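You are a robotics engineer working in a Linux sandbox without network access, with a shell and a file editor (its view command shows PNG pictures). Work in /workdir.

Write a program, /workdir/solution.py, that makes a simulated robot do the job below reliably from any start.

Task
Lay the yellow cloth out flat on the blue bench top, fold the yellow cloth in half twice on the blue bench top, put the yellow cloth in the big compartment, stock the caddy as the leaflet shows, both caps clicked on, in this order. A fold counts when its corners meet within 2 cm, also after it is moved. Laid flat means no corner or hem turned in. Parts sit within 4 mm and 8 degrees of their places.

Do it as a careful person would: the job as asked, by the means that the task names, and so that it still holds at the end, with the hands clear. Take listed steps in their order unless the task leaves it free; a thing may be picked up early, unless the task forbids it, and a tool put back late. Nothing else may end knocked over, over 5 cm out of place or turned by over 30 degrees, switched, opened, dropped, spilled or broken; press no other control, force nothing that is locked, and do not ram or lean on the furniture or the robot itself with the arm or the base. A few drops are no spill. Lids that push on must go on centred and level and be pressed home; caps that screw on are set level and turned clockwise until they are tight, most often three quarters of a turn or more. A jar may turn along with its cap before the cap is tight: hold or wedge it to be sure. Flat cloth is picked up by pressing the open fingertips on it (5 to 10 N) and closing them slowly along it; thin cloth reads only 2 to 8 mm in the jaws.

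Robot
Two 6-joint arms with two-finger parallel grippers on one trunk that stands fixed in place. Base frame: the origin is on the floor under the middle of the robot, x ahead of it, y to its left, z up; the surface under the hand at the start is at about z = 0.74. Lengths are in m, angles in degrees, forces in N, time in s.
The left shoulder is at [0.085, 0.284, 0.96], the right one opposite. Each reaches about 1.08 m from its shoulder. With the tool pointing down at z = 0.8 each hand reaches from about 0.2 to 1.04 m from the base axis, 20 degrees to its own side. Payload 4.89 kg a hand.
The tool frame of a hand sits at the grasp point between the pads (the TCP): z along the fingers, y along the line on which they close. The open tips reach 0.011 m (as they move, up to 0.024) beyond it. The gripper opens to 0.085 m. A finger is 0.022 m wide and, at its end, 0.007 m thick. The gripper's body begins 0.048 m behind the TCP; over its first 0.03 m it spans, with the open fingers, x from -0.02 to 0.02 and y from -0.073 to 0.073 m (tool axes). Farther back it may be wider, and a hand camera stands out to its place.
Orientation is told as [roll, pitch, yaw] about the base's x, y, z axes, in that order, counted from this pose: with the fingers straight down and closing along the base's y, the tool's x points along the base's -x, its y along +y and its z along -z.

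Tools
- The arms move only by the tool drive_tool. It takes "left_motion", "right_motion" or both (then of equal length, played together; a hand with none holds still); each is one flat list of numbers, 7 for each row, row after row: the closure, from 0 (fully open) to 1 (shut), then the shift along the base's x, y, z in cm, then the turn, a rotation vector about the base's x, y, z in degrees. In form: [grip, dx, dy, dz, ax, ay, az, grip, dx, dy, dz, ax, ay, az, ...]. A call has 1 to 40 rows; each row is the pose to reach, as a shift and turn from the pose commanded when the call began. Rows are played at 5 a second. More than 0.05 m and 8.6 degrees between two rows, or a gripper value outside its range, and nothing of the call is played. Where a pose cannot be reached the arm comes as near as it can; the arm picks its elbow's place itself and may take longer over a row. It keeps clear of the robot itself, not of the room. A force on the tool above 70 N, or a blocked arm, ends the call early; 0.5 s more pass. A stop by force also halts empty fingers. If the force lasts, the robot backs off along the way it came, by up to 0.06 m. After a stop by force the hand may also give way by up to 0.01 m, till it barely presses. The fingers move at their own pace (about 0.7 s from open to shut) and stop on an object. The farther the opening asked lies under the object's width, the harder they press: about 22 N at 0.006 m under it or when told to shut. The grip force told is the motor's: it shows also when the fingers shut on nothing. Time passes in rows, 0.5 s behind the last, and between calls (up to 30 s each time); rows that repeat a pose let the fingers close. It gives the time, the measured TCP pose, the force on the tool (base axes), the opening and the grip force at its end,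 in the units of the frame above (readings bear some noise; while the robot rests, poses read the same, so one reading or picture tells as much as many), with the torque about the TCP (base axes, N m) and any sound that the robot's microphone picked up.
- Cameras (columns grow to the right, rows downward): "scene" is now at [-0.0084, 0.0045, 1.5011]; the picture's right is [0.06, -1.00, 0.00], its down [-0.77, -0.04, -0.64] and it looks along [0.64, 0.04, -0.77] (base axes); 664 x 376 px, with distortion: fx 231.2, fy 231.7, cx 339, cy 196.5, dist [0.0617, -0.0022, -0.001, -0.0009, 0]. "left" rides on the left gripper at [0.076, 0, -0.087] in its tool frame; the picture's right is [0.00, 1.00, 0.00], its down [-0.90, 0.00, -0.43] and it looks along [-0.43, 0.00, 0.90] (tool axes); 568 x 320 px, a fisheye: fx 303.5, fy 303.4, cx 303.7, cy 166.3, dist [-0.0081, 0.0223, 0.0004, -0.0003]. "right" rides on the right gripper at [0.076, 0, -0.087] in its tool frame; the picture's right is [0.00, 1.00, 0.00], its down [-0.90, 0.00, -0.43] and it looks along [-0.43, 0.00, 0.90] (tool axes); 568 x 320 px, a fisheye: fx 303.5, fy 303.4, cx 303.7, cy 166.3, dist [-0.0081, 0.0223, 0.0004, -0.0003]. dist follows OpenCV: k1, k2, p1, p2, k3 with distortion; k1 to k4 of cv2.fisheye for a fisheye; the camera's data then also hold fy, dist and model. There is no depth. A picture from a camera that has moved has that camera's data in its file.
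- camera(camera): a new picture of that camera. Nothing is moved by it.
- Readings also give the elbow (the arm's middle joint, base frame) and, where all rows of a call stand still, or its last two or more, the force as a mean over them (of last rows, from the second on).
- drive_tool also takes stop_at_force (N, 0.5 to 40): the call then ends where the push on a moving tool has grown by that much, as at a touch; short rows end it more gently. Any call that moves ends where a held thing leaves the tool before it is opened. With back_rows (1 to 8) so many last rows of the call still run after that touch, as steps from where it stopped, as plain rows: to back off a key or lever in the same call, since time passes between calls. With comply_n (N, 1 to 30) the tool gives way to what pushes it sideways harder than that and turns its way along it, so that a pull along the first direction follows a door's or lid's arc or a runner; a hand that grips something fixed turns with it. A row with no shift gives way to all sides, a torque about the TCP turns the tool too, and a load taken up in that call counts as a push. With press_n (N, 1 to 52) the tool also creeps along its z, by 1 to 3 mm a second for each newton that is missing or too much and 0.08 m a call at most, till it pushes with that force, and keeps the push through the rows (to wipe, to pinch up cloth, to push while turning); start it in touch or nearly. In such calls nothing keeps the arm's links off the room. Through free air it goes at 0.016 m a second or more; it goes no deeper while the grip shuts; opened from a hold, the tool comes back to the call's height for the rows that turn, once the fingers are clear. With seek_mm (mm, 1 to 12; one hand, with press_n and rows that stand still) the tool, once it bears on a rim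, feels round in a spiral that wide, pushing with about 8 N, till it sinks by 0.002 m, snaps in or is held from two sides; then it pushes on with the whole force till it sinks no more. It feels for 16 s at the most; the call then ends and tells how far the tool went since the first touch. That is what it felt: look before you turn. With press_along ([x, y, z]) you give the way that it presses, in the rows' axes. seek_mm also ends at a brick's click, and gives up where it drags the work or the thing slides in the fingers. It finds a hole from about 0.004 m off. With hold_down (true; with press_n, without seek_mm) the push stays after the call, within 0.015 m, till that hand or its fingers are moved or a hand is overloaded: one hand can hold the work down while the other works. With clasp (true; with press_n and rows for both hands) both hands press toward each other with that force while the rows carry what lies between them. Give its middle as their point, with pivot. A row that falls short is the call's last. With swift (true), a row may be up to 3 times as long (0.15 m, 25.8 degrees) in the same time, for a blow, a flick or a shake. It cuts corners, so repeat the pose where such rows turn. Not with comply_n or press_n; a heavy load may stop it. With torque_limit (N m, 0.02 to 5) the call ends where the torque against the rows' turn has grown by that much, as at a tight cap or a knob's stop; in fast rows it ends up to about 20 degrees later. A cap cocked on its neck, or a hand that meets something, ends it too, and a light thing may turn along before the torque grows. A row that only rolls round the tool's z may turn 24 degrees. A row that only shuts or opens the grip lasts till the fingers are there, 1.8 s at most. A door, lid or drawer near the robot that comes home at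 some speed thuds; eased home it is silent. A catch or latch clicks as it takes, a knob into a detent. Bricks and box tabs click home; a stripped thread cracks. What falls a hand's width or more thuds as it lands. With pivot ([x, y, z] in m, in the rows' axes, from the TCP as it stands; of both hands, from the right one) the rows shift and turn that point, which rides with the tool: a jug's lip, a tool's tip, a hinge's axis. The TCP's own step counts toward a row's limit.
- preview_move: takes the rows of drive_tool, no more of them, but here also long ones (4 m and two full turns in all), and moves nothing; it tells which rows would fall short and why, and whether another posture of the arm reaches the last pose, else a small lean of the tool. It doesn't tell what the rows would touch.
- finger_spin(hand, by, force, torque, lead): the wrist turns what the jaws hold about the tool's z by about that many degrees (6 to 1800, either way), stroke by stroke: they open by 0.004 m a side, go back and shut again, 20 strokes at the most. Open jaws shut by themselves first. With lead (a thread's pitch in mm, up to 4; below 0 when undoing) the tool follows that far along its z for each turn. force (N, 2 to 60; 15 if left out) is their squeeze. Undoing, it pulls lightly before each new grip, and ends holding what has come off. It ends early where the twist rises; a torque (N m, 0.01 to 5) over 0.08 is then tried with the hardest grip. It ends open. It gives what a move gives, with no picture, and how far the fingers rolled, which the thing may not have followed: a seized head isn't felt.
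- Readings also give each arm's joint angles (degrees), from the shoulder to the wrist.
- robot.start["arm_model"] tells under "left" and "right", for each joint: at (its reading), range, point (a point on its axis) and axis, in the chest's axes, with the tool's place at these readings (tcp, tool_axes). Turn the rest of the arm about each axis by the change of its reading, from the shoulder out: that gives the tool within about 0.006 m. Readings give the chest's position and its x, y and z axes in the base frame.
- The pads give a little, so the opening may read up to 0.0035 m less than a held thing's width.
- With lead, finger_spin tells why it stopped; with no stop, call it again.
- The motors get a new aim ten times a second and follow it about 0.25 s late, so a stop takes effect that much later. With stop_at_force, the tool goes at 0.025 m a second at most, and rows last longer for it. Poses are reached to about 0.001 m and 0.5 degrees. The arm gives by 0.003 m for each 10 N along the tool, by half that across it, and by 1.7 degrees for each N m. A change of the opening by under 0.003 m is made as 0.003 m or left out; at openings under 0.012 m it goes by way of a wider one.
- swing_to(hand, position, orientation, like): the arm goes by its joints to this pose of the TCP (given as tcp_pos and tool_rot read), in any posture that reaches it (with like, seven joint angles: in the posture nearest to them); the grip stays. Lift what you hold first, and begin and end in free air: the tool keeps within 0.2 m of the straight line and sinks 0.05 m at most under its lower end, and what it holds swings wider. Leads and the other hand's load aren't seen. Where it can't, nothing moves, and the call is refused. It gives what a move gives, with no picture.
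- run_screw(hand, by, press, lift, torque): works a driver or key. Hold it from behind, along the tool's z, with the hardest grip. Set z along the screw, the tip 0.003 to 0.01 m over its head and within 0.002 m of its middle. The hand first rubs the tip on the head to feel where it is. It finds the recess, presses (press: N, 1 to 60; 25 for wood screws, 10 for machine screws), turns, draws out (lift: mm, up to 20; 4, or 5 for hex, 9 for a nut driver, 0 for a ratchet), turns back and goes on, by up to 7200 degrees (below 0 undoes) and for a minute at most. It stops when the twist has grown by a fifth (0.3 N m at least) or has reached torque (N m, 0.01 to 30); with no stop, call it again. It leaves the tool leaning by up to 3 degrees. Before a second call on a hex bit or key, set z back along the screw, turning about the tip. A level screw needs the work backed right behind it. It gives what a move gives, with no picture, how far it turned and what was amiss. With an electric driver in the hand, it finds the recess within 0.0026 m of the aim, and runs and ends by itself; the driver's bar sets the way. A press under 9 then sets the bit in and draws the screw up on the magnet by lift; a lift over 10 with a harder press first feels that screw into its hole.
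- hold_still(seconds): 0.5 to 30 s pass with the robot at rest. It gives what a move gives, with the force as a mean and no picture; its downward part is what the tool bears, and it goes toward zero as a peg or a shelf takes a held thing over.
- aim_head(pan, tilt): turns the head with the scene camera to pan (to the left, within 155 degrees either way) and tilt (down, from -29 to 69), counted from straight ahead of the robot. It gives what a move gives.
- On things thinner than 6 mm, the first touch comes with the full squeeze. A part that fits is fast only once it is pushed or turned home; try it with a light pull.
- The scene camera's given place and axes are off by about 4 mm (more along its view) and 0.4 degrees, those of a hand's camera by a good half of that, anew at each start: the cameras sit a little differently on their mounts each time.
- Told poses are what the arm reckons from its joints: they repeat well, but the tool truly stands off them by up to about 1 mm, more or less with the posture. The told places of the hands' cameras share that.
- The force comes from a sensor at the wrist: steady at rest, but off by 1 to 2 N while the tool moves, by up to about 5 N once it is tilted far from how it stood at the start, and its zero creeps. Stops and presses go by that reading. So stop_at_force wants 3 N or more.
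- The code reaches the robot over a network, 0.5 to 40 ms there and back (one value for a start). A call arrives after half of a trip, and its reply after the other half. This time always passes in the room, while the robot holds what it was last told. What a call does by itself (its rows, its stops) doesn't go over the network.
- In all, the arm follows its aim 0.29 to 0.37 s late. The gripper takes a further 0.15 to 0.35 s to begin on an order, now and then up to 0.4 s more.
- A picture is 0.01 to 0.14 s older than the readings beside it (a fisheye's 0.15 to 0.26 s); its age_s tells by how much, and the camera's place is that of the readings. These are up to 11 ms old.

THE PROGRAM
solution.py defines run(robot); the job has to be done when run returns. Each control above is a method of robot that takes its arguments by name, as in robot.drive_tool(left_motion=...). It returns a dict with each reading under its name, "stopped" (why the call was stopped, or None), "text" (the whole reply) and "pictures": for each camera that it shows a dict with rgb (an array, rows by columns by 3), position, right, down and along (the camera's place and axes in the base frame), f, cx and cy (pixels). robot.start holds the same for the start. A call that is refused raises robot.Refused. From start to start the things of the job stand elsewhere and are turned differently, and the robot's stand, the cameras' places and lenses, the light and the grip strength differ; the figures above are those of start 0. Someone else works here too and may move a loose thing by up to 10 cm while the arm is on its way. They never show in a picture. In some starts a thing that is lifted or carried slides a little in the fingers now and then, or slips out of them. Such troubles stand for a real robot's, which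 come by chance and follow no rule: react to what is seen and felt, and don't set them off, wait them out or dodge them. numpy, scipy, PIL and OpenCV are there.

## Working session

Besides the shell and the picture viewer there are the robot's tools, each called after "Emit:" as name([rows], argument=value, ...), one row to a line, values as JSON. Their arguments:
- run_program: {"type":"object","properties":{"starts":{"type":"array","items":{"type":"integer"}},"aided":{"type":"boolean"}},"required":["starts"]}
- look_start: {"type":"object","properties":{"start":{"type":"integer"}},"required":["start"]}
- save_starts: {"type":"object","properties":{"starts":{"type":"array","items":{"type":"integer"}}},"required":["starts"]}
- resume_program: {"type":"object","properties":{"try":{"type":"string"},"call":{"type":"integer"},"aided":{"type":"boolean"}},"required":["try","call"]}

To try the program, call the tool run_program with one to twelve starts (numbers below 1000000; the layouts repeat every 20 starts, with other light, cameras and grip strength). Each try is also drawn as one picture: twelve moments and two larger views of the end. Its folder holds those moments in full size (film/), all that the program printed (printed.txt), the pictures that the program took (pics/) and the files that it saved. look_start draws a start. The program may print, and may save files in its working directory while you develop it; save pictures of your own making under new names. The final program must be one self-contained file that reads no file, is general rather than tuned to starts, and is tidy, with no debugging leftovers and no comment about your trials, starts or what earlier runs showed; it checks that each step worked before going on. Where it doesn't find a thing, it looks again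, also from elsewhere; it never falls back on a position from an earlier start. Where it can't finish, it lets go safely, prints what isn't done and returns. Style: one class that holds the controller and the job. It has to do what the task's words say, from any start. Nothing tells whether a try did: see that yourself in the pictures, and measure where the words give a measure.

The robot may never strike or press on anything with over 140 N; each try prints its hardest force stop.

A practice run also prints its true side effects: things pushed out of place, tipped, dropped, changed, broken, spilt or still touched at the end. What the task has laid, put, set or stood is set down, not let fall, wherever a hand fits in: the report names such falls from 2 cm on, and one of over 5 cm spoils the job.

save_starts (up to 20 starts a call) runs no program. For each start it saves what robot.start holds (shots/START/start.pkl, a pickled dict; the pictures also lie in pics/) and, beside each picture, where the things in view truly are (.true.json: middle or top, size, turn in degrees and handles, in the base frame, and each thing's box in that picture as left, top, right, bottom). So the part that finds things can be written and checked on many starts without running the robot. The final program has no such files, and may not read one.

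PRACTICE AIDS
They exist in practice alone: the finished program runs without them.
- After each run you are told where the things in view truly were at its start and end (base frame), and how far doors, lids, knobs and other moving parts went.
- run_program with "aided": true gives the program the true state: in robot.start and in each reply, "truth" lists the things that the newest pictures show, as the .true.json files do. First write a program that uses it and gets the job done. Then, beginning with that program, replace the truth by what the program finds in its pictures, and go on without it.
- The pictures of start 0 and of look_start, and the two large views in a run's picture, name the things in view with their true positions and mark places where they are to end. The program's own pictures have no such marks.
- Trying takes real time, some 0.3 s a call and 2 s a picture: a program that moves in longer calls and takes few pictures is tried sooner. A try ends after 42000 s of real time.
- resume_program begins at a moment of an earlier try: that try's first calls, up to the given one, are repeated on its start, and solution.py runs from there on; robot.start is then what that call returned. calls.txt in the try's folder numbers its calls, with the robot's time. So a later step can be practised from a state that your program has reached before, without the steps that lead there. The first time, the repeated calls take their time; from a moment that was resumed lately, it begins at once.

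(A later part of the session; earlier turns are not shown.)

```bash
cd /workdir && cat src/00_head.py src/50_cloth.py
```

```text
"""Lay out, fold and stow the yellow cloth, then stock the cleaning caddy."""
import itertools
import math
from types import SimpleNamespace

import cv2
import numpy as np
from scipy import ndimage, optimize
from scipy.spatial.transform import Rotation

HANDS = ("left", "right")
SIDE = {"left": 1, "right": -1}
UP = np.array([0.0, 0.0, 1.0])
BENCH_Z = 0.74

# The robot.
ARM_BASE = {"left": np.array([0.06, 0.42, 0.96]), "right": np.array([0.06, -0.42, 0.96])}
ARM_LENGTH, WRIST_ASIDE, WRIST_LINK, TOOL_LENGTH = 0.817, 0.134, 0.1, 0.242
FULL_OPENING = 0.085
TIP = 0.024                                      # shut fingertips beyond the TCP
CAMERA_AT = np.array([-0.076, 0.0, 0.087])       # from the TCP of a hand that points down
CAMERA_TILT = 25.4
CALIBRATION_STANDS = {"left": ((0.18, 0), (0.15, -80), (0.15, 80), (0.32, 0)), "right": ((0.18, 60), (0.32, 0), (0.2, -20))}

# The cloth.
CLOTH, CLOTH_THICK = 0.295, 0.00105
HEM_OPENING, HEM_BITE = 0.04, 0.034              # a pinch at a folded hem, and how much cloth it takes
LAYS = 16                                        # tries at laying it flat

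# Ways of laying the held cloth down: how far the fingertips are before their goal, how high, and how they lean back.
LAY_BY_POINTS = ((0.38, 0.32, 0), (0.38, 0.294, 0), (0.282, 0.27, 0), (0.13, 0.122, 0), (0.015, 0.015, 0), (0, 0.009, 0))
LAY_BY_HEM = ((0.315, 0.295, 0), (0.315, 0.269, 0), (0.257, 0.245, 0), (0.119, 0.111, 0), (0.015, 0.015, 0), (0, 0.005, 0))
LAY_BY_ONE_POINT = ((0.42, 0.43, 0), (0.39, 0.38, 0), (0.18, 0.17, 0), (0, 0.009, 0))
LAY_BACK = ((0.06, 0.085, 0), (0.124, 0.108, 0), (0.186, 0.075, 0), (0.24, 0.014, 0))
LAY_INTO_CADDY = ((0.112, 0.17, 0), (0.112, 0.118, 0), (0.093, 0.09, 0), (0.05, 0.045, 0), (0.012, 0.014, 0), (0, 0.011, 0))

# The caddy. Its own axes run from its middle toward the insert, and to the left of that.
CADDY_HALF, CADDY_RIM, CADDY_FLOOR = (0.16, 0.1), 0.773, 0.748
INSERT_AT, INSERT_HALF, INSERT_TOP = (0.0975, 0.0), (0.0565, 0.094), 0.77
COMPARTMENT_AT, COMPARTMENT_HALF = (-0.059, 0.0), 0.094
HOLES = {"dust puffer": (0.128, 0.06, 0.01512), "spray bottle": (0.072, 0.06, 0.01714),
         "swab tube": (0.128, 0.0, 0.01212), "key brush": (0.072, 0.0, 0.01212), "gel pot": (0.1, -0.062, 0.02507)}
TRAY_HALF, TRAY_RIM, TRAY_FLOOR = (0.18, 0.045), 0.752, 0.744


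# Colours as the logarithms of red over green, blue over green and brightness (the insert has 180): means, spreads.
COLOURS = {
    "red": ((1.25, -0.04, 5.1), (0.35, 0.15, 0.6)), "black": ((0.0, 0.0, 3.75), (0.2, 0.12, 0.35)),
    "blue": ((-0.42, 0.57, 4.9), (0.17, 0.13, 0.7)), "sky": ((-0.42, 0.22, 5.05), (0.25, 0.15, 0.45)),
    "white": ((0.0, -0.01, 5.5), (0.08, 0.08, 0.45)), "purple": ((0.42, 0.66, 4.9), (0.18, 0.2, 0.7)),
    "orange": ((0.47, -0.86, 5.5), (0.15, 0.25, 0.5)), "green": ((-0.28, -0.21, 4.25), (0.16, 0.16, 0.4)),
    "brown": ((0.13, -0.085, 4.4), (0.06, 0.06, 0.3)), "steel": ((0.0, -0.02, 4.5), (0.12, 0.1, 0.5)),
}


def round_part(profile, rims, bands, mark, grip, squeeze=6, lean=0):
    """A turned part, in mm: (height, radius) pairs, its sharp rims, where its colours end, its most telling spot,
    the height at which it is held with how far the fingers reach past that, and how they squeeze and lean."""
    heights, radii = np.array(profile, float).T / 1000
    return SimpleNamespace(
        heights=heights, radii=radii, height=heights[-1], rims=np.array(rims) / 1000, bands=bands,
        mark=mark / 1000, colour=next(name for top, name in bands if top >= mark),
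        grip=grip[0] / 1000, depth=grip[1] / 1000, width=2 * np.interp(grip[0] / 1000, heights, radii),
        squeeze=squeeze / 1000, lean=lean)


# In the leaflet's order.
PARTS = {
    "dust puffer": round_part(
        [(0, 14), (25, 14), (32, 17.7), (40, 21), (50, 22.5), (60, 21), (68, 16.7), (74, 10.5), (77, 5.5), (82, 5), (112, 2)],
        [0], [(77, "red"), (112, "black")], mark=50, grip=(50, 14), squeeze=10, lean=28),
    "spray bottle": round_part(
        [(0, 16), (70, 16), (75, 14.3), (78, 11.5), (81, 11.5), (81.1, 9), (89, 9), (89.1, 6), (100, 6)],
        [0], [(78, "sky"), (100, "white")], mark=88, grip=(54, 10)),
    "spray cap": round_part([(0, 11), (24, 11)], [0, 24], [(24, "blue")], mark=15, grip=(18, 11)),
    "swab tube": round_part([(0, 11), (70, 11), (70.1, 9.7), (79, 9.7)], [0], [(79, "white")], mark=72, grip=(52, 10)),
    "key brush": round_part(
        [(0, 10.7), (48, 10.7), (49, 10), (60, 10), (76, 13), (81, 11.5), (83, 8)],
        [0], [(48, "green"), (59, "steel"), (83, "brown")], mark=74, grip=(42, 11)),
    "tube cap": round_part([(0, 12), (16, 12)], [0, 16], [(16, "purple")], mark=11, grip=(11, 7)),
    "gel pot": round_part(
        [(0, 24), (30, 24), (30.1, 25), (44, 25)], [0, 30.1, 44], [(30, "steel"), (44, "orange")], mark=40, grip=(36, 7)),
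}
CAP_SEATS = {"spray cap": ("spray bottle", 0.081), "tube cap": ("swab tube", 0.071)}

    # ------------------------------------------------------------ looking at the cloth

    def spot_cloth(self, view):
        """The cloth's middle and breadth, roughly, in one picture."""
        mask = cloth_mask(from_above(view, self.free_grid, BENCH_Z + 0.005), self.free_grid.step)
        if mask.sum() * self.free_grid.step ** 2 < 0.003:
            return None
        points = self.free_grid.xy[mask]
        return (points.min(0) + points.max(0)) / 2, float(np.ptp(points, axis=0).max())

    def search_cloth(self):
        """Look for the cloth with the head, then with each hand."""
        self.park(*HANDS)
        found = self.spot_cloth(self.look("scene"))
        for hand, x in itertools.product(HANDS[::-1], (0.45, 0.7)):
            found = found or self.spot_cloth(self.view_from(hand, np.array([x, 0.25 * SIDE[hand]]), 0.4))
        return found

    def view_cloth(self, aside):
        """A picture from straight above, a little to one side, with the left hand out of the way."""
        centre, breadth = self.cloth_at
        height = float(np.clip(1.6 * breadth, 0.33, 0.5))
        rot = leaned(yawed(-90), way(90), CAMERA_TILT)
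        pos = xyz(centre + height * np.array([aside, -0.21]), BENCH_Z + height) - rot.apply(CAMERA_AT)
        goals = {"right": (pos, within_reach("right", pos, rot), 0.0)}
        if self.pos["left"][1] < centre[1] + 0.35:
            goals["left"] = np.array([0.45, centre[1] + 0.45, 1.05]), yawed(0), 0.0
        self.travel(goals, 0.9)
        return self.look("right")

    def survey_cloth(self):
        """The cloth as two pictures show it; looks again from elsewhere if it isn't where it was left."""
        for _ in range(4):
            self.cloth_at = self.cloth_at or self.search_cloth()
            if self.cloth_at is None:
                return None
            first, (centre, breadth) = self.view_cloth(-0.16), self.cloth_at
            self.cloth_at = self.spot_cloth(first)
            if self.cloth_at and abs(self.cloth_at[0][1] - centre[1]) + (self.cloth_at[1] - breadth) / 2 < 0.045:
                cloth = see_cloth([first, self.view_cloth(0.16)], self.cloth_at[0])
                if cloth:
                    return cloth
        return None

    def choose_zone(self):
        """The middle of a free piece of bench, near the robot, to lay the cloth on."""
        grid = self.free_grid
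        self.free = ndimage.binary_closing(self.free, iterations=3)
        for pose in self.parts.values():
            self.free &= np.linalg.norm(grid.xy - pose[0][:2], axis=-1) > 0.04
        overhung = self.free | np.roll(self.free, -round(0.03 / grid.step), 0)
        margin = ndimage.distance_transform_cdt(np.pad(overhung, 1))[1:-1, 1:-1] * grid.step - CLOTH / 2
        worth = np.minimum(margin, 0.085) - 0.25 * np.linalg.norm(grid.xy, axis=-1)
        best = np.unravel_index(np.argmax(worth), grid.shape)
        self.zone = grid.xy[best]
        self.bench_edge = grid.xy[np.flatnonzero(~self.free[:best[0], best[1]]).max(initial=0), best[1], 0] + 0.014
        return margin[best] > 0

    # ------------------------------------------------------------ handling the cloth

    def tip_of(self, hand):
        return self.pos[hand] - TIP * self.rot[hand].apply(UP)

    def has_cloth(self, hand):
        return self.grip[hand] == 1.0 and self.gap(hand) > 0.0007

    def pinch_turns(self, grasps, turn=0.0, upright=None):
        """For {hand: (spot, closing direction, opening)}, rotations that keep the hands clear, also after a turn."""
        obstacles, choices = self.obstacles(), {}
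        for hand, (spot, closing, opening) in grasps.items():
            tip, choices[hand] = xyz(spot, self.floor_at(spot) + 0.004), []
            near = obstacles[np.linalg.norm(obstacles[:, :2] - spot, axis=1) < 0.25]
            for flip, pitch in itertools.product((-90, 90), (0, -6, 6, -12, 12, -20, 20)):
                wanted = yawed(heading(closing) + flip) * pitched(pitch)
                pos, rot = tips_at(hand, tip, wanted)
                wrist = wrap(heading(closing) + flip - arm_heading(hand, pos))
                cost = (pitch / 25) ** 2 + abs(pitch) / 15 * (hand == upright) + math.degrees((rot * wanted.inv()).magnitude()) / 8 + abs(wrist) / 1000
                if max(abs(wrist), abs(wrist + turn)) < 150 and (
                        len(near) == 0 or hand_clearance(near, pos, rot, opening) > 0.006):
                    choices[hand].append((cost, pos, rot, opening))
        best = (3.0, None)
        for chosen in itertools.product(*choices.values()):
            cost = sum(choice[0] for choice in chosen)
            if len(chosen) == 2 and cost < best[0]:
                room = min(hand_clearance(hand_points(*a[1:], 4), *b[1:]) for a, b in (chosen, chosen[::-1]))
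                cost += 40 * max(0.038 - room, 0) + 3 * (room < 0.015)
            if cost < best[0]:
                best = cost, {hand: choice[2] for hand, choice in zip(grasps, chosen)}
        return best[1]

    def pinch_pose(self, grasp, rot, up, layers, gap=None):
        """The pose of a hand over its grasp. On a hem of several layers it leans, the more the narrower its gap,
        so that the inner finger stays where it pins them while the outer one sweeps the bench."""
        spot, outward, opening = grasp
        floor, gap = self.floor_at(spot) + up, gap or opening
        if not layers:
            return xyz(spot, floor) + TIP * rot.apply(UP), rot
        lean = leaned(yawed(0), -outward, min(math.degrees(math.atan2(layers * CLOTH_THICK + 0.0003, gap + 0.007)), 14))
        pin = xyz(spot - outward * opening / 2, floor + layers * CLOTH_THICK)
        return pin + lean.apply(xyz(outward * gap / 2, 0) + tip_reach(gap) * rot.apply(UP)), lean * rot

    def closing_rows(self, hand, grasp, rot, layers, slide):
        """Rows that shut a hand from where it stands: step by step on several layers, else after a slide."""
        opening = grasp[2]
        if not layers:
            steps = [(opening, share) for share in ((0, 0, 0, 0.5, 1, 1) if slide.any() else (0, 0))] + [(0, 1)] * 2
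            return [(closure(gap), self.pos[hand] + share * slide, rot) for gap, share in steps]
        gaps = np.linspace(opening, 0.0145, math.floor((opening - 0.0145) / 0.0032) + 1)
        asked = [opening] * 2 + list(np.repeat(gaps[1:], 2)) + [0] * 4
        reached = [opening] * 2 + list(np.linspace(opening, gaps[-1], 2 * len(gaps) - 1)) + [0.01, 0.006, 0.006]
        return [(closure(ask), *self.pinch_pose(grasp, rot, 0, layers, gap)) for ask, gap in zip(asked, reached)]

    def pinch(self, grasps, rots, unmoved=None, gather=0.0, layers=0):
        """Press the open hands on the cloth, slide them together by a length, shut them and lift them a little.

        With a survey given, the hands shut only if the cloth still lies as surveyed."""
        middle = np.mean([spot for spot, _, _ in grasps.values()], 0)

        def station(hands, up, opening=True):
            return {hand: (*self.pinch_pose(grasps[hand], rots[hand], up, layers), closure(grasps[hand][2]) if opening else None)
                    for hand in hands}

        if not self.travel(station(grasps, 0.05), 0.9):
            return False
        empty = list(grasps)
        for attempt in range(2):
            self.follow(station(empty, 0.015), step=0.02)
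            if not self.follow(station(empty, 0.001 if layers else 0.004), step=0.005):
                break
            if unmoved and not attempt and any(has_moved(unmoved, self.look(hand), grasps[hand][0]) for hand in empty):
                break
            self.drive({hand: self.closing_rows(hand, grasps[hand], rots[hand], layers, xyz(gather * unit(middle - grasps[hand][0]), 0))
                        for hand in empty}, press_n=7 + 2 * attempt, press_along=[0, 0, -1])
            self.follow({hand: (self.tip_of(hand) + 0.025 * UP + TIP * rots[hand].apply(UP), rots[hand]) for hand in empty},
                        step=0.012)
            empty = [hand for hand in grasps if not self.has_cloth(hand)]
            if not empty:
                return True
            self.follow(station(empty, 0.025))
        self.follow(station(grasps, 0.01, opening=False), step=0.012)
        self.let_go(grasps)
        return False

    def let_go(self, hands, opening=0.04, onward=(0, 0)):
        """Open the hands and lift them clear; cloth that is still held up is first brought down on the free bench."""
        tips = {hand: self.tip_of(hand) for hand in hands}
        if any(self.has_cloth(hand) and (tip[2] > BENCH_Z + 0.04 or tip[0] < self.bench_edge + 0.03) for hand, tip in tips.items()):
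            shift = xyz(self.zone - np.mean(list(tips.values()), 0)[:2], 0)
            self.carry(*({hand: tips_at(hand, xyz(tip + share * shift, max(tip[2], 0.9)), self.rot[hand])
                          for hand, tip in tips.items()} for share in (0, 1)))
            self.carry({hand: tips_at(hand, xyz(self.tip_of(hand), BENCH_Z + 0.015), self.rot[hand]) for hand in hands})
        self.follow({hand: (None, None, closure(opening)) for hand in hands})
        self.follow(*({hand: (self.pos[hand] + xyz(onward, up),) for hand in hands} for up in (0.01, 0.06)), step=0.015)

    def carry(self, *stations, step=0.03):
        """Follow stations with the cloth; if a hand loses it on the way, go on with the other."""
        for station in [None] + [stations[-1]] * 2:
            if self.follow(*(stations if station is None else [station]), step=step):
                return True
            if max(np.linalg.norm(self.force(hand)) for hand in stations[0]) > 15:
                break
        return False

    def swing_cloth(self, middle, line, height):
        """Lift the held cloth and take both hands, as one, to a middle, with the left toward a heading."""
        tips, rots = {hand: self.tip_of(hand) for hand in HANDS}, dict(self.rot)
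        start = (tips["left"] + tips["right"]) / 2
        turn = wrap(line - heading(tips["left"] - tips["right"]))
        stations = []
        for share in np.linspace(0, 1, 5):
            z = min(height, start[2] + 0.13 + 1.5 * share * (height - start[2]))
            centre, rot = xyz(start + share * (xyz(middle, 0) - start), z), yawed(share * turn)
            stations.append({hand: tips_at(hand, centre + xyz(rot.apply(tips[hand] - start), 0), rot * rots[hand])
                             for hand in HANDS})
        return self.carry(*stations), {hand: yawed(turn) * rots[hand] for hand in HANDS}

    def pull_taut(self):
        """Draw the hands apart till the cloth between them is straight."""
        line = unit(self.tip_of("left") - self.tip_of("right"))
        more = line * (0.37 - dist(self.tip_of("left"), self.tip_of("right"))) / 2
        self.follow({hand: (self.pos[hand] + SIDE[hand] * more,) for hand in HANDS}, step=0.0013, stop_at_force=3)
        tension = max((self.force("right") - self.force("left")) @ line / 2, 0)
        self.follow({hand: (self.pos[hand] - SIDE[hand] * line * (0.001 + 0.0005 * tension),) for hand in HANDS})

    def lay_down(self, ends, rots, forward, path, floor=BENCH_Z):
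        """Lower the hanging cloth while drawing it forward, so that it trails flat behind the hands."""
        stations = [{hand: tips_at(hand, xyz(end - back * forward, floor + up), leaned(rots[hand], -forward, lean))
                     for hand, end in ends.items()} for back, up, lean in path]
        return self.carry(stations[0]) and self.carry(*stations[1:], step=0.02 if path[0][1] > 0.25 else 0.012)

    def pair_ends(self, middle, line):
        half = way(line) * dist(self.tip_of("left")[:2], self.tip_of("right")[:2]) / 2
        return {hand: middle + SIDE[hand] * half for hand in HANDS}

    # ------------------------------------------------------------ laying the cloth flat

    def point_grasp(self, cloth, corner):
        """A pinch across a pointed place, as near its tip as both fingers find cloth."""
        closing = across(corner.inward)
        for depth in np.arange(0.016, 0.045, 0.002):
            spot = corner.at + depth * corner.inward
            if read_map(cloth.grid, cloth.mask, [spot + 0.024 * closing, spot - 0.024 * closing]).min() > 0.5:
                return spot, closing, 0.045
        return corner.at + 0.028 * corner.inward, closing, 0.06

    def choose_pair(self, cloth, tried):
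        """Two places to hold for spreading the cloth: grasps, rotations, which way to lay it, and if it is a whole hem."""
        pairs = []
        for a, b in itertools.permutations(cloth.corners, 2):
            apart, hem, line = dist(a.at, b.at), runs_along(cloth, a.at, b.at), unit(a.at - b.at)
            if apart > 0.14 and line @ [-0.18, 1] > 0:
                inward = across(line) * np.sign(across(line) @ (cloth.centre - a.at))
                worth = (a.odds + 0.06) * (b.odds + 0.06) * (1 + 2 * hem ** 2)
                worth *= 0.15 + math.exp(-((CLOTH - apart) / 0.05) ** 2) if cloth.spread > 0.6 else min(apart, 0.24)
                worth *= (0.05 if apart > 1.05 * CLOTH else 1) * (1 + 0.3 * line[1])
                worth *= 1 + 4 * hem * max(inward @ self.laid_toward, 0)
                worth *= 0.4 ** sum(dist(corner.at, spot) < 0.03 for corner in (a, b) for spot in tried)
                whole = hem > 0.9 and abs(apart / CLOTH - 0.98) < 0.05 and min(a.odds, b.odds) > 0.15
                pairs.append((worth, a, b, line, inward, whole))
        for _, a, b, line, inward, whole in sorted(pairs, key=lambda pair: -pair[0])[:8]:
            grasps = {hand: (corner.at - SIDE[hand] * 0.014 * line + 0.015 * inward, inward, 0.04) if whole
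                      else self.point_grasp(cloth, corner) for hand, corner in zip(HANDS, (a, b))}
            on_bench = read_map(self.free_grid, self.free, [spot for spot, _, _ in grasps.values()]).min() > 0.5
            rots = on_bench and self.pinch_turns(grasps, wrap(90 - heading(line)))
            if rots:
                return grasps, rots, way(0 if across(line) @ inward > 0 else 180), whole
        return None

    def iron_hem(self, forward):
        """Stroke out the hem that the hands have just let go of."""
        starts = {hand: xyz(self.tip_of(hand)[:2] + 0.008 * forward, BENCH_Z) for hand in HANDS}
        rots = dict(self.rot)
        self.follow(*({hand: (*tips_at(hand, starts[hand] + up * UP, rots[hand]), 1.0) for hand in HANDS}
                      for up in (0.04, 0.03, 0.004)), step=0.012)
        stroke = {hand: xyz(forward + [0, 0.1 * SIDE[hand]], 0) for hand in HANDS}
        self.drive({hand: [(1.0, self.pos[hand] + length * stroke[hand], self.rot[hand])
                           for length in (0, 0, 0, 0, 0.01, 0.02, 0.03, 0.042)] for hand in HANDS},
                   press_n=4, press_along=[0, 0, -1])
        self.follow({hand: (self.pos[hand] + 0.06 * UP,) for hand in HANDS}, step=0.02)

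    def spread_out(self, forward, whole):
        """Hang the pinched cloth between the hands and lay it on the free piece of bench, the held hem leading."""
        path = LAY_BY_HEM if whole else LAY_BY_POINTS
        back, up, _ = path[0]
        end = self.zone + forward * (CLOTH / 2 - 0.035)
        end[0] += max(max(0.29, self.bench_edge + 0.03 * (not whole) - 0.02) - (end - back * forward)[0], 0)
        lifted, rots = self.swing_cloth(end - back * forward, 90, BENCH_Z + up)
        if lifted and not whole and all(map(self.has_cloth, HANDS)):
            self.pull_taut()
        laid = lifted and self.lay_down(self.pair_ends(end, 90), rots, forward, path)
        self.let_go(HANDS, 0.045)
        if laid and whole:
            self.iron_hem(forward)
        self.cloth_at, self.laid_toward = (end - forward * (CLOTH / 2 - 0.035), CLOTH + 0.03), forward

    def shake_out(self, cloth, tried):
        """Lift the cloth by one place with one hand and draw it out on the free piece of bench."""
        corners = sorted(cloth.corners, key=lambda corner: sum(dist(corner.at, spot) < 0.04 for spot in tried) - corner.odds)
        for corner in corners:
            hand = "right" if corner.at[1] < self.zone[1] + 0.3 else "left"
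            grasps = {hand: self.point_grasp(cloth, corner)}
            rots = self.pinch_turns(grasps)
            if rots:
                break
        else:
            return
        tried.append(corner.at)
        if self.pinch(grasps, rots):
            self.carry({hand: tips_at(hand, xyz(self.tip_of(hand), BENCH_Z + 0.46), rots[hand])})
            self.lay_down({hand: self.zone - [0.13, 0]}, rots, way(180), LAY_BY_ONE_POINT)
            self.let_go([hand])
            self.cloth_at, self.laid_toward = (self.zone + [0.05, 0], 0.4), np.zeros(2)
            tried.clear()

    def lay_flat(self):
        """Spread the cloth again and again till it lies flat; gives its survey."""
        tried, widest, stalls, ironed = [], 0.0, 0, 0
        for _ in range(LAYS):
            cloth = self.survey_cloth()
            if cloth is None or (self.zone is None and not self.choose_zone()):
                return None
            if unevenness(cloth) < 0.85 + 0.2 * max(ironed, 1):
                return cloth
            stalls = 0 if cloth.spread > min(widest + 0.06, 0.65) else stalls + 1
            widest = max(widest, cloth.spread)
            plan = self.choose_pair(cloth, tried) if stalls < 3 else None
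            if plan is None:
                self.shake_out(cloth, tried)
                widest, stalls = 0.0, 0
            elif self.pinch(*plan[:2], gather=0.0 if plan[3] else 0.012):
                self.spread_out(*plan[2:])
                ironed += plan[3]
                tried.clear()
            else:
                tried += [spot for spot, _, _ in plan[0].values()]
        return None

    # ------------------------------------------------------------ folding and stowing the cloth

    def draw_over_edge(self, end, length):
        """Let the held cloth hang by its length before the bench's near edge, and draw it on to a place; gives the hands'
        places and rotations there, or None."""
        lifted, rots = self.swing_cloth(np.array([self.bench_edge + 0.12, end[1]]), 90, BENCH_Z + length + 0.03)
        back, ends = end[0] - self.bench_edge, self.pair_ends(end, 90)
        path = ((back + 0.055, length + 0.03, 10), (back + 0.055, 0.04, 30), (back, 0.018, 30), (back - 0.15, 0.015, 0), (0, 0.013, 0))
        drawn = lifted and all(map(self.has_cloth, HANDS)) and self.lay_down(ends, rots, way(0), path)
        return (ends, rots) if drawn else None

    def fold_once(self, cloth):
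        """Lift the cloth by the middles of its left and right side, and draw it on so that the halves lie on each other."""
        corners = corners_from(cloth, way(90))
        middles = corners[:2].mean(0), corners[2:].mean(0)
        line = unit(middles[0] - middles[1])
        grasps = {hand: (middle - SIDE[hand] * 0.015 * line + 0.001 * across(line), across(line), 0.045)
                  for hand, middle in zip(HANDS, middles)}
        rots = self.pinch_turns(grasps, wrap(90 - heading(line)))
        if rots and self.pinch(grasps, rots, cloth):
            end = np.array([max(self.bench_edge + 0.2, 0.53), self.zone[1]])
            self.draw_over_edge(end, CLOTH / 2)
            self.let_go(HANDS, 0.026, (0.025, 0))
            self.cloth_at = end - [0.06, 0], CLOTH

    def take_by_hem(self, cloth, facing, layers, line_then):
        """Pinch all layers at both ends of the side that faces a direction; later the hands are to stand along a heading."""
        left, right, *opposite = corners_from(cloth, facing)
        frame = np.r_[np.mean(opposite, 0), heading(left + right - np.sum(opposite, 0))]
        along, aside = seen_from(frame, cloth.edge).T
        tracks = {hand: seen_from(frame, corner)[1] + SIDE[hand] * 0.017 for hand, corner in zip(HANDS, (left, right))}
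        length = max(along[np.abs(aside - track) < 0.012].max() for track in tracks.values())
        grasps = {hand: (placed(frame, (length + HEM_OPENING / 2 - HEM_BITE, track)), way(frame[2]), HEM_OPENING)
                  for hand, track in tracks.items()}
        rots = self.pinch_turns(grasps, wrap(line_then - heading(left - right)), upright="right")
        return bool(rots) and self.pinch(grasps, rots, cloth, layers=layers)

    def fold_again(self, cloth):
        """Draw the halved cloth on by its left end, then take that end back and lay it on the other one."""
        if self.take_by_hem(cloth, way(90), 2, 90):
            end = np.array([max(self.bench_edge + 0.32, 0.67), self.zone[1]])
            drawn = self.draw_over_edge(end, CLOTH - HEM_BITE)
            if drawn:
                self.lay_down(*drawn, way(0), LAY_BACK)
            self.let_go(HANDS, 0.03, (-0.012, 0))
            self.cloth_at = end - [0.19, 0], 0.2

    def stow(self, cloth):
        """Take the folded cloth by its hems, so that its corners stay together, and lay it into the big compartment."""
        forward, middle = -self.far_side(), placed(self.caddy, COMPARTMENT_AT)
        line = heading(forward) - 90
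        if not self.take_by_hem(cloth, way(180), 4, line):
            return
        lifted, rots = self.swing_cloth(cloth.centre, line, 1.02)
        if lifted and all(map(self.has_cloth, HANDS)):
            ends = self.pair_ends(middle + 0.043 * forward, line)
            rots["right"] = within_reach("right", xyz(ends["right"] - 0.11 * forward, 0.9), rots["right"], way(line))
            self.carry({hand: tips_at(hand, xyz(ends[hand] - 0.06 * forward, 1.02), rots[hand]) for hand in HANDS})
            self.lay_down(ends, rots, forward, LAY_INTO_CADDY, CADDY_FLOOR)
            self.cloth_at = middle, 0.2
        self.let_go(HANDS, 0.03, 0.012 * forward)

    def is_stowed(self, cloth):
        return np.abs(seen_from(self.caddy, cloth.edge) - COMPARTMENT_AT).max() < COMPARTMENT_HALF + 0.008

    def work_on(self, cloth, step, was_ready, is_done):
        """Do a step on the cloth, again if it left the cloth as it was; gives the survey that shows it done, or None."""
        for _ in range(4):
            step(cloth)
            cloth = self.survey_cloth()
            if cloth and is_done(cloth):
                return cloth
            if not (cloth and was_ready(cloth)):
                break
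        return None

    def put_cloth_away(self):
        """Lay the cloth flat, fold it twice and stow it, from the beginning again if a fold fails; tells if it is done."""
        stages = ((self.fold_once, lambda cloth: unevenness(cloth) < 2, is_halved), (self.fold_again, is_halved, is_quartered),
                  (self.stow, is_quartered, self.is_stowed))
        for _ in range(3):
            cloth = self.lay_flat()
            if cloth is None:
                break
            for stage in stages:
                cloth = cloth and self.work_on(cloth, *stage)
            if cloth:
                return True
        return False
```

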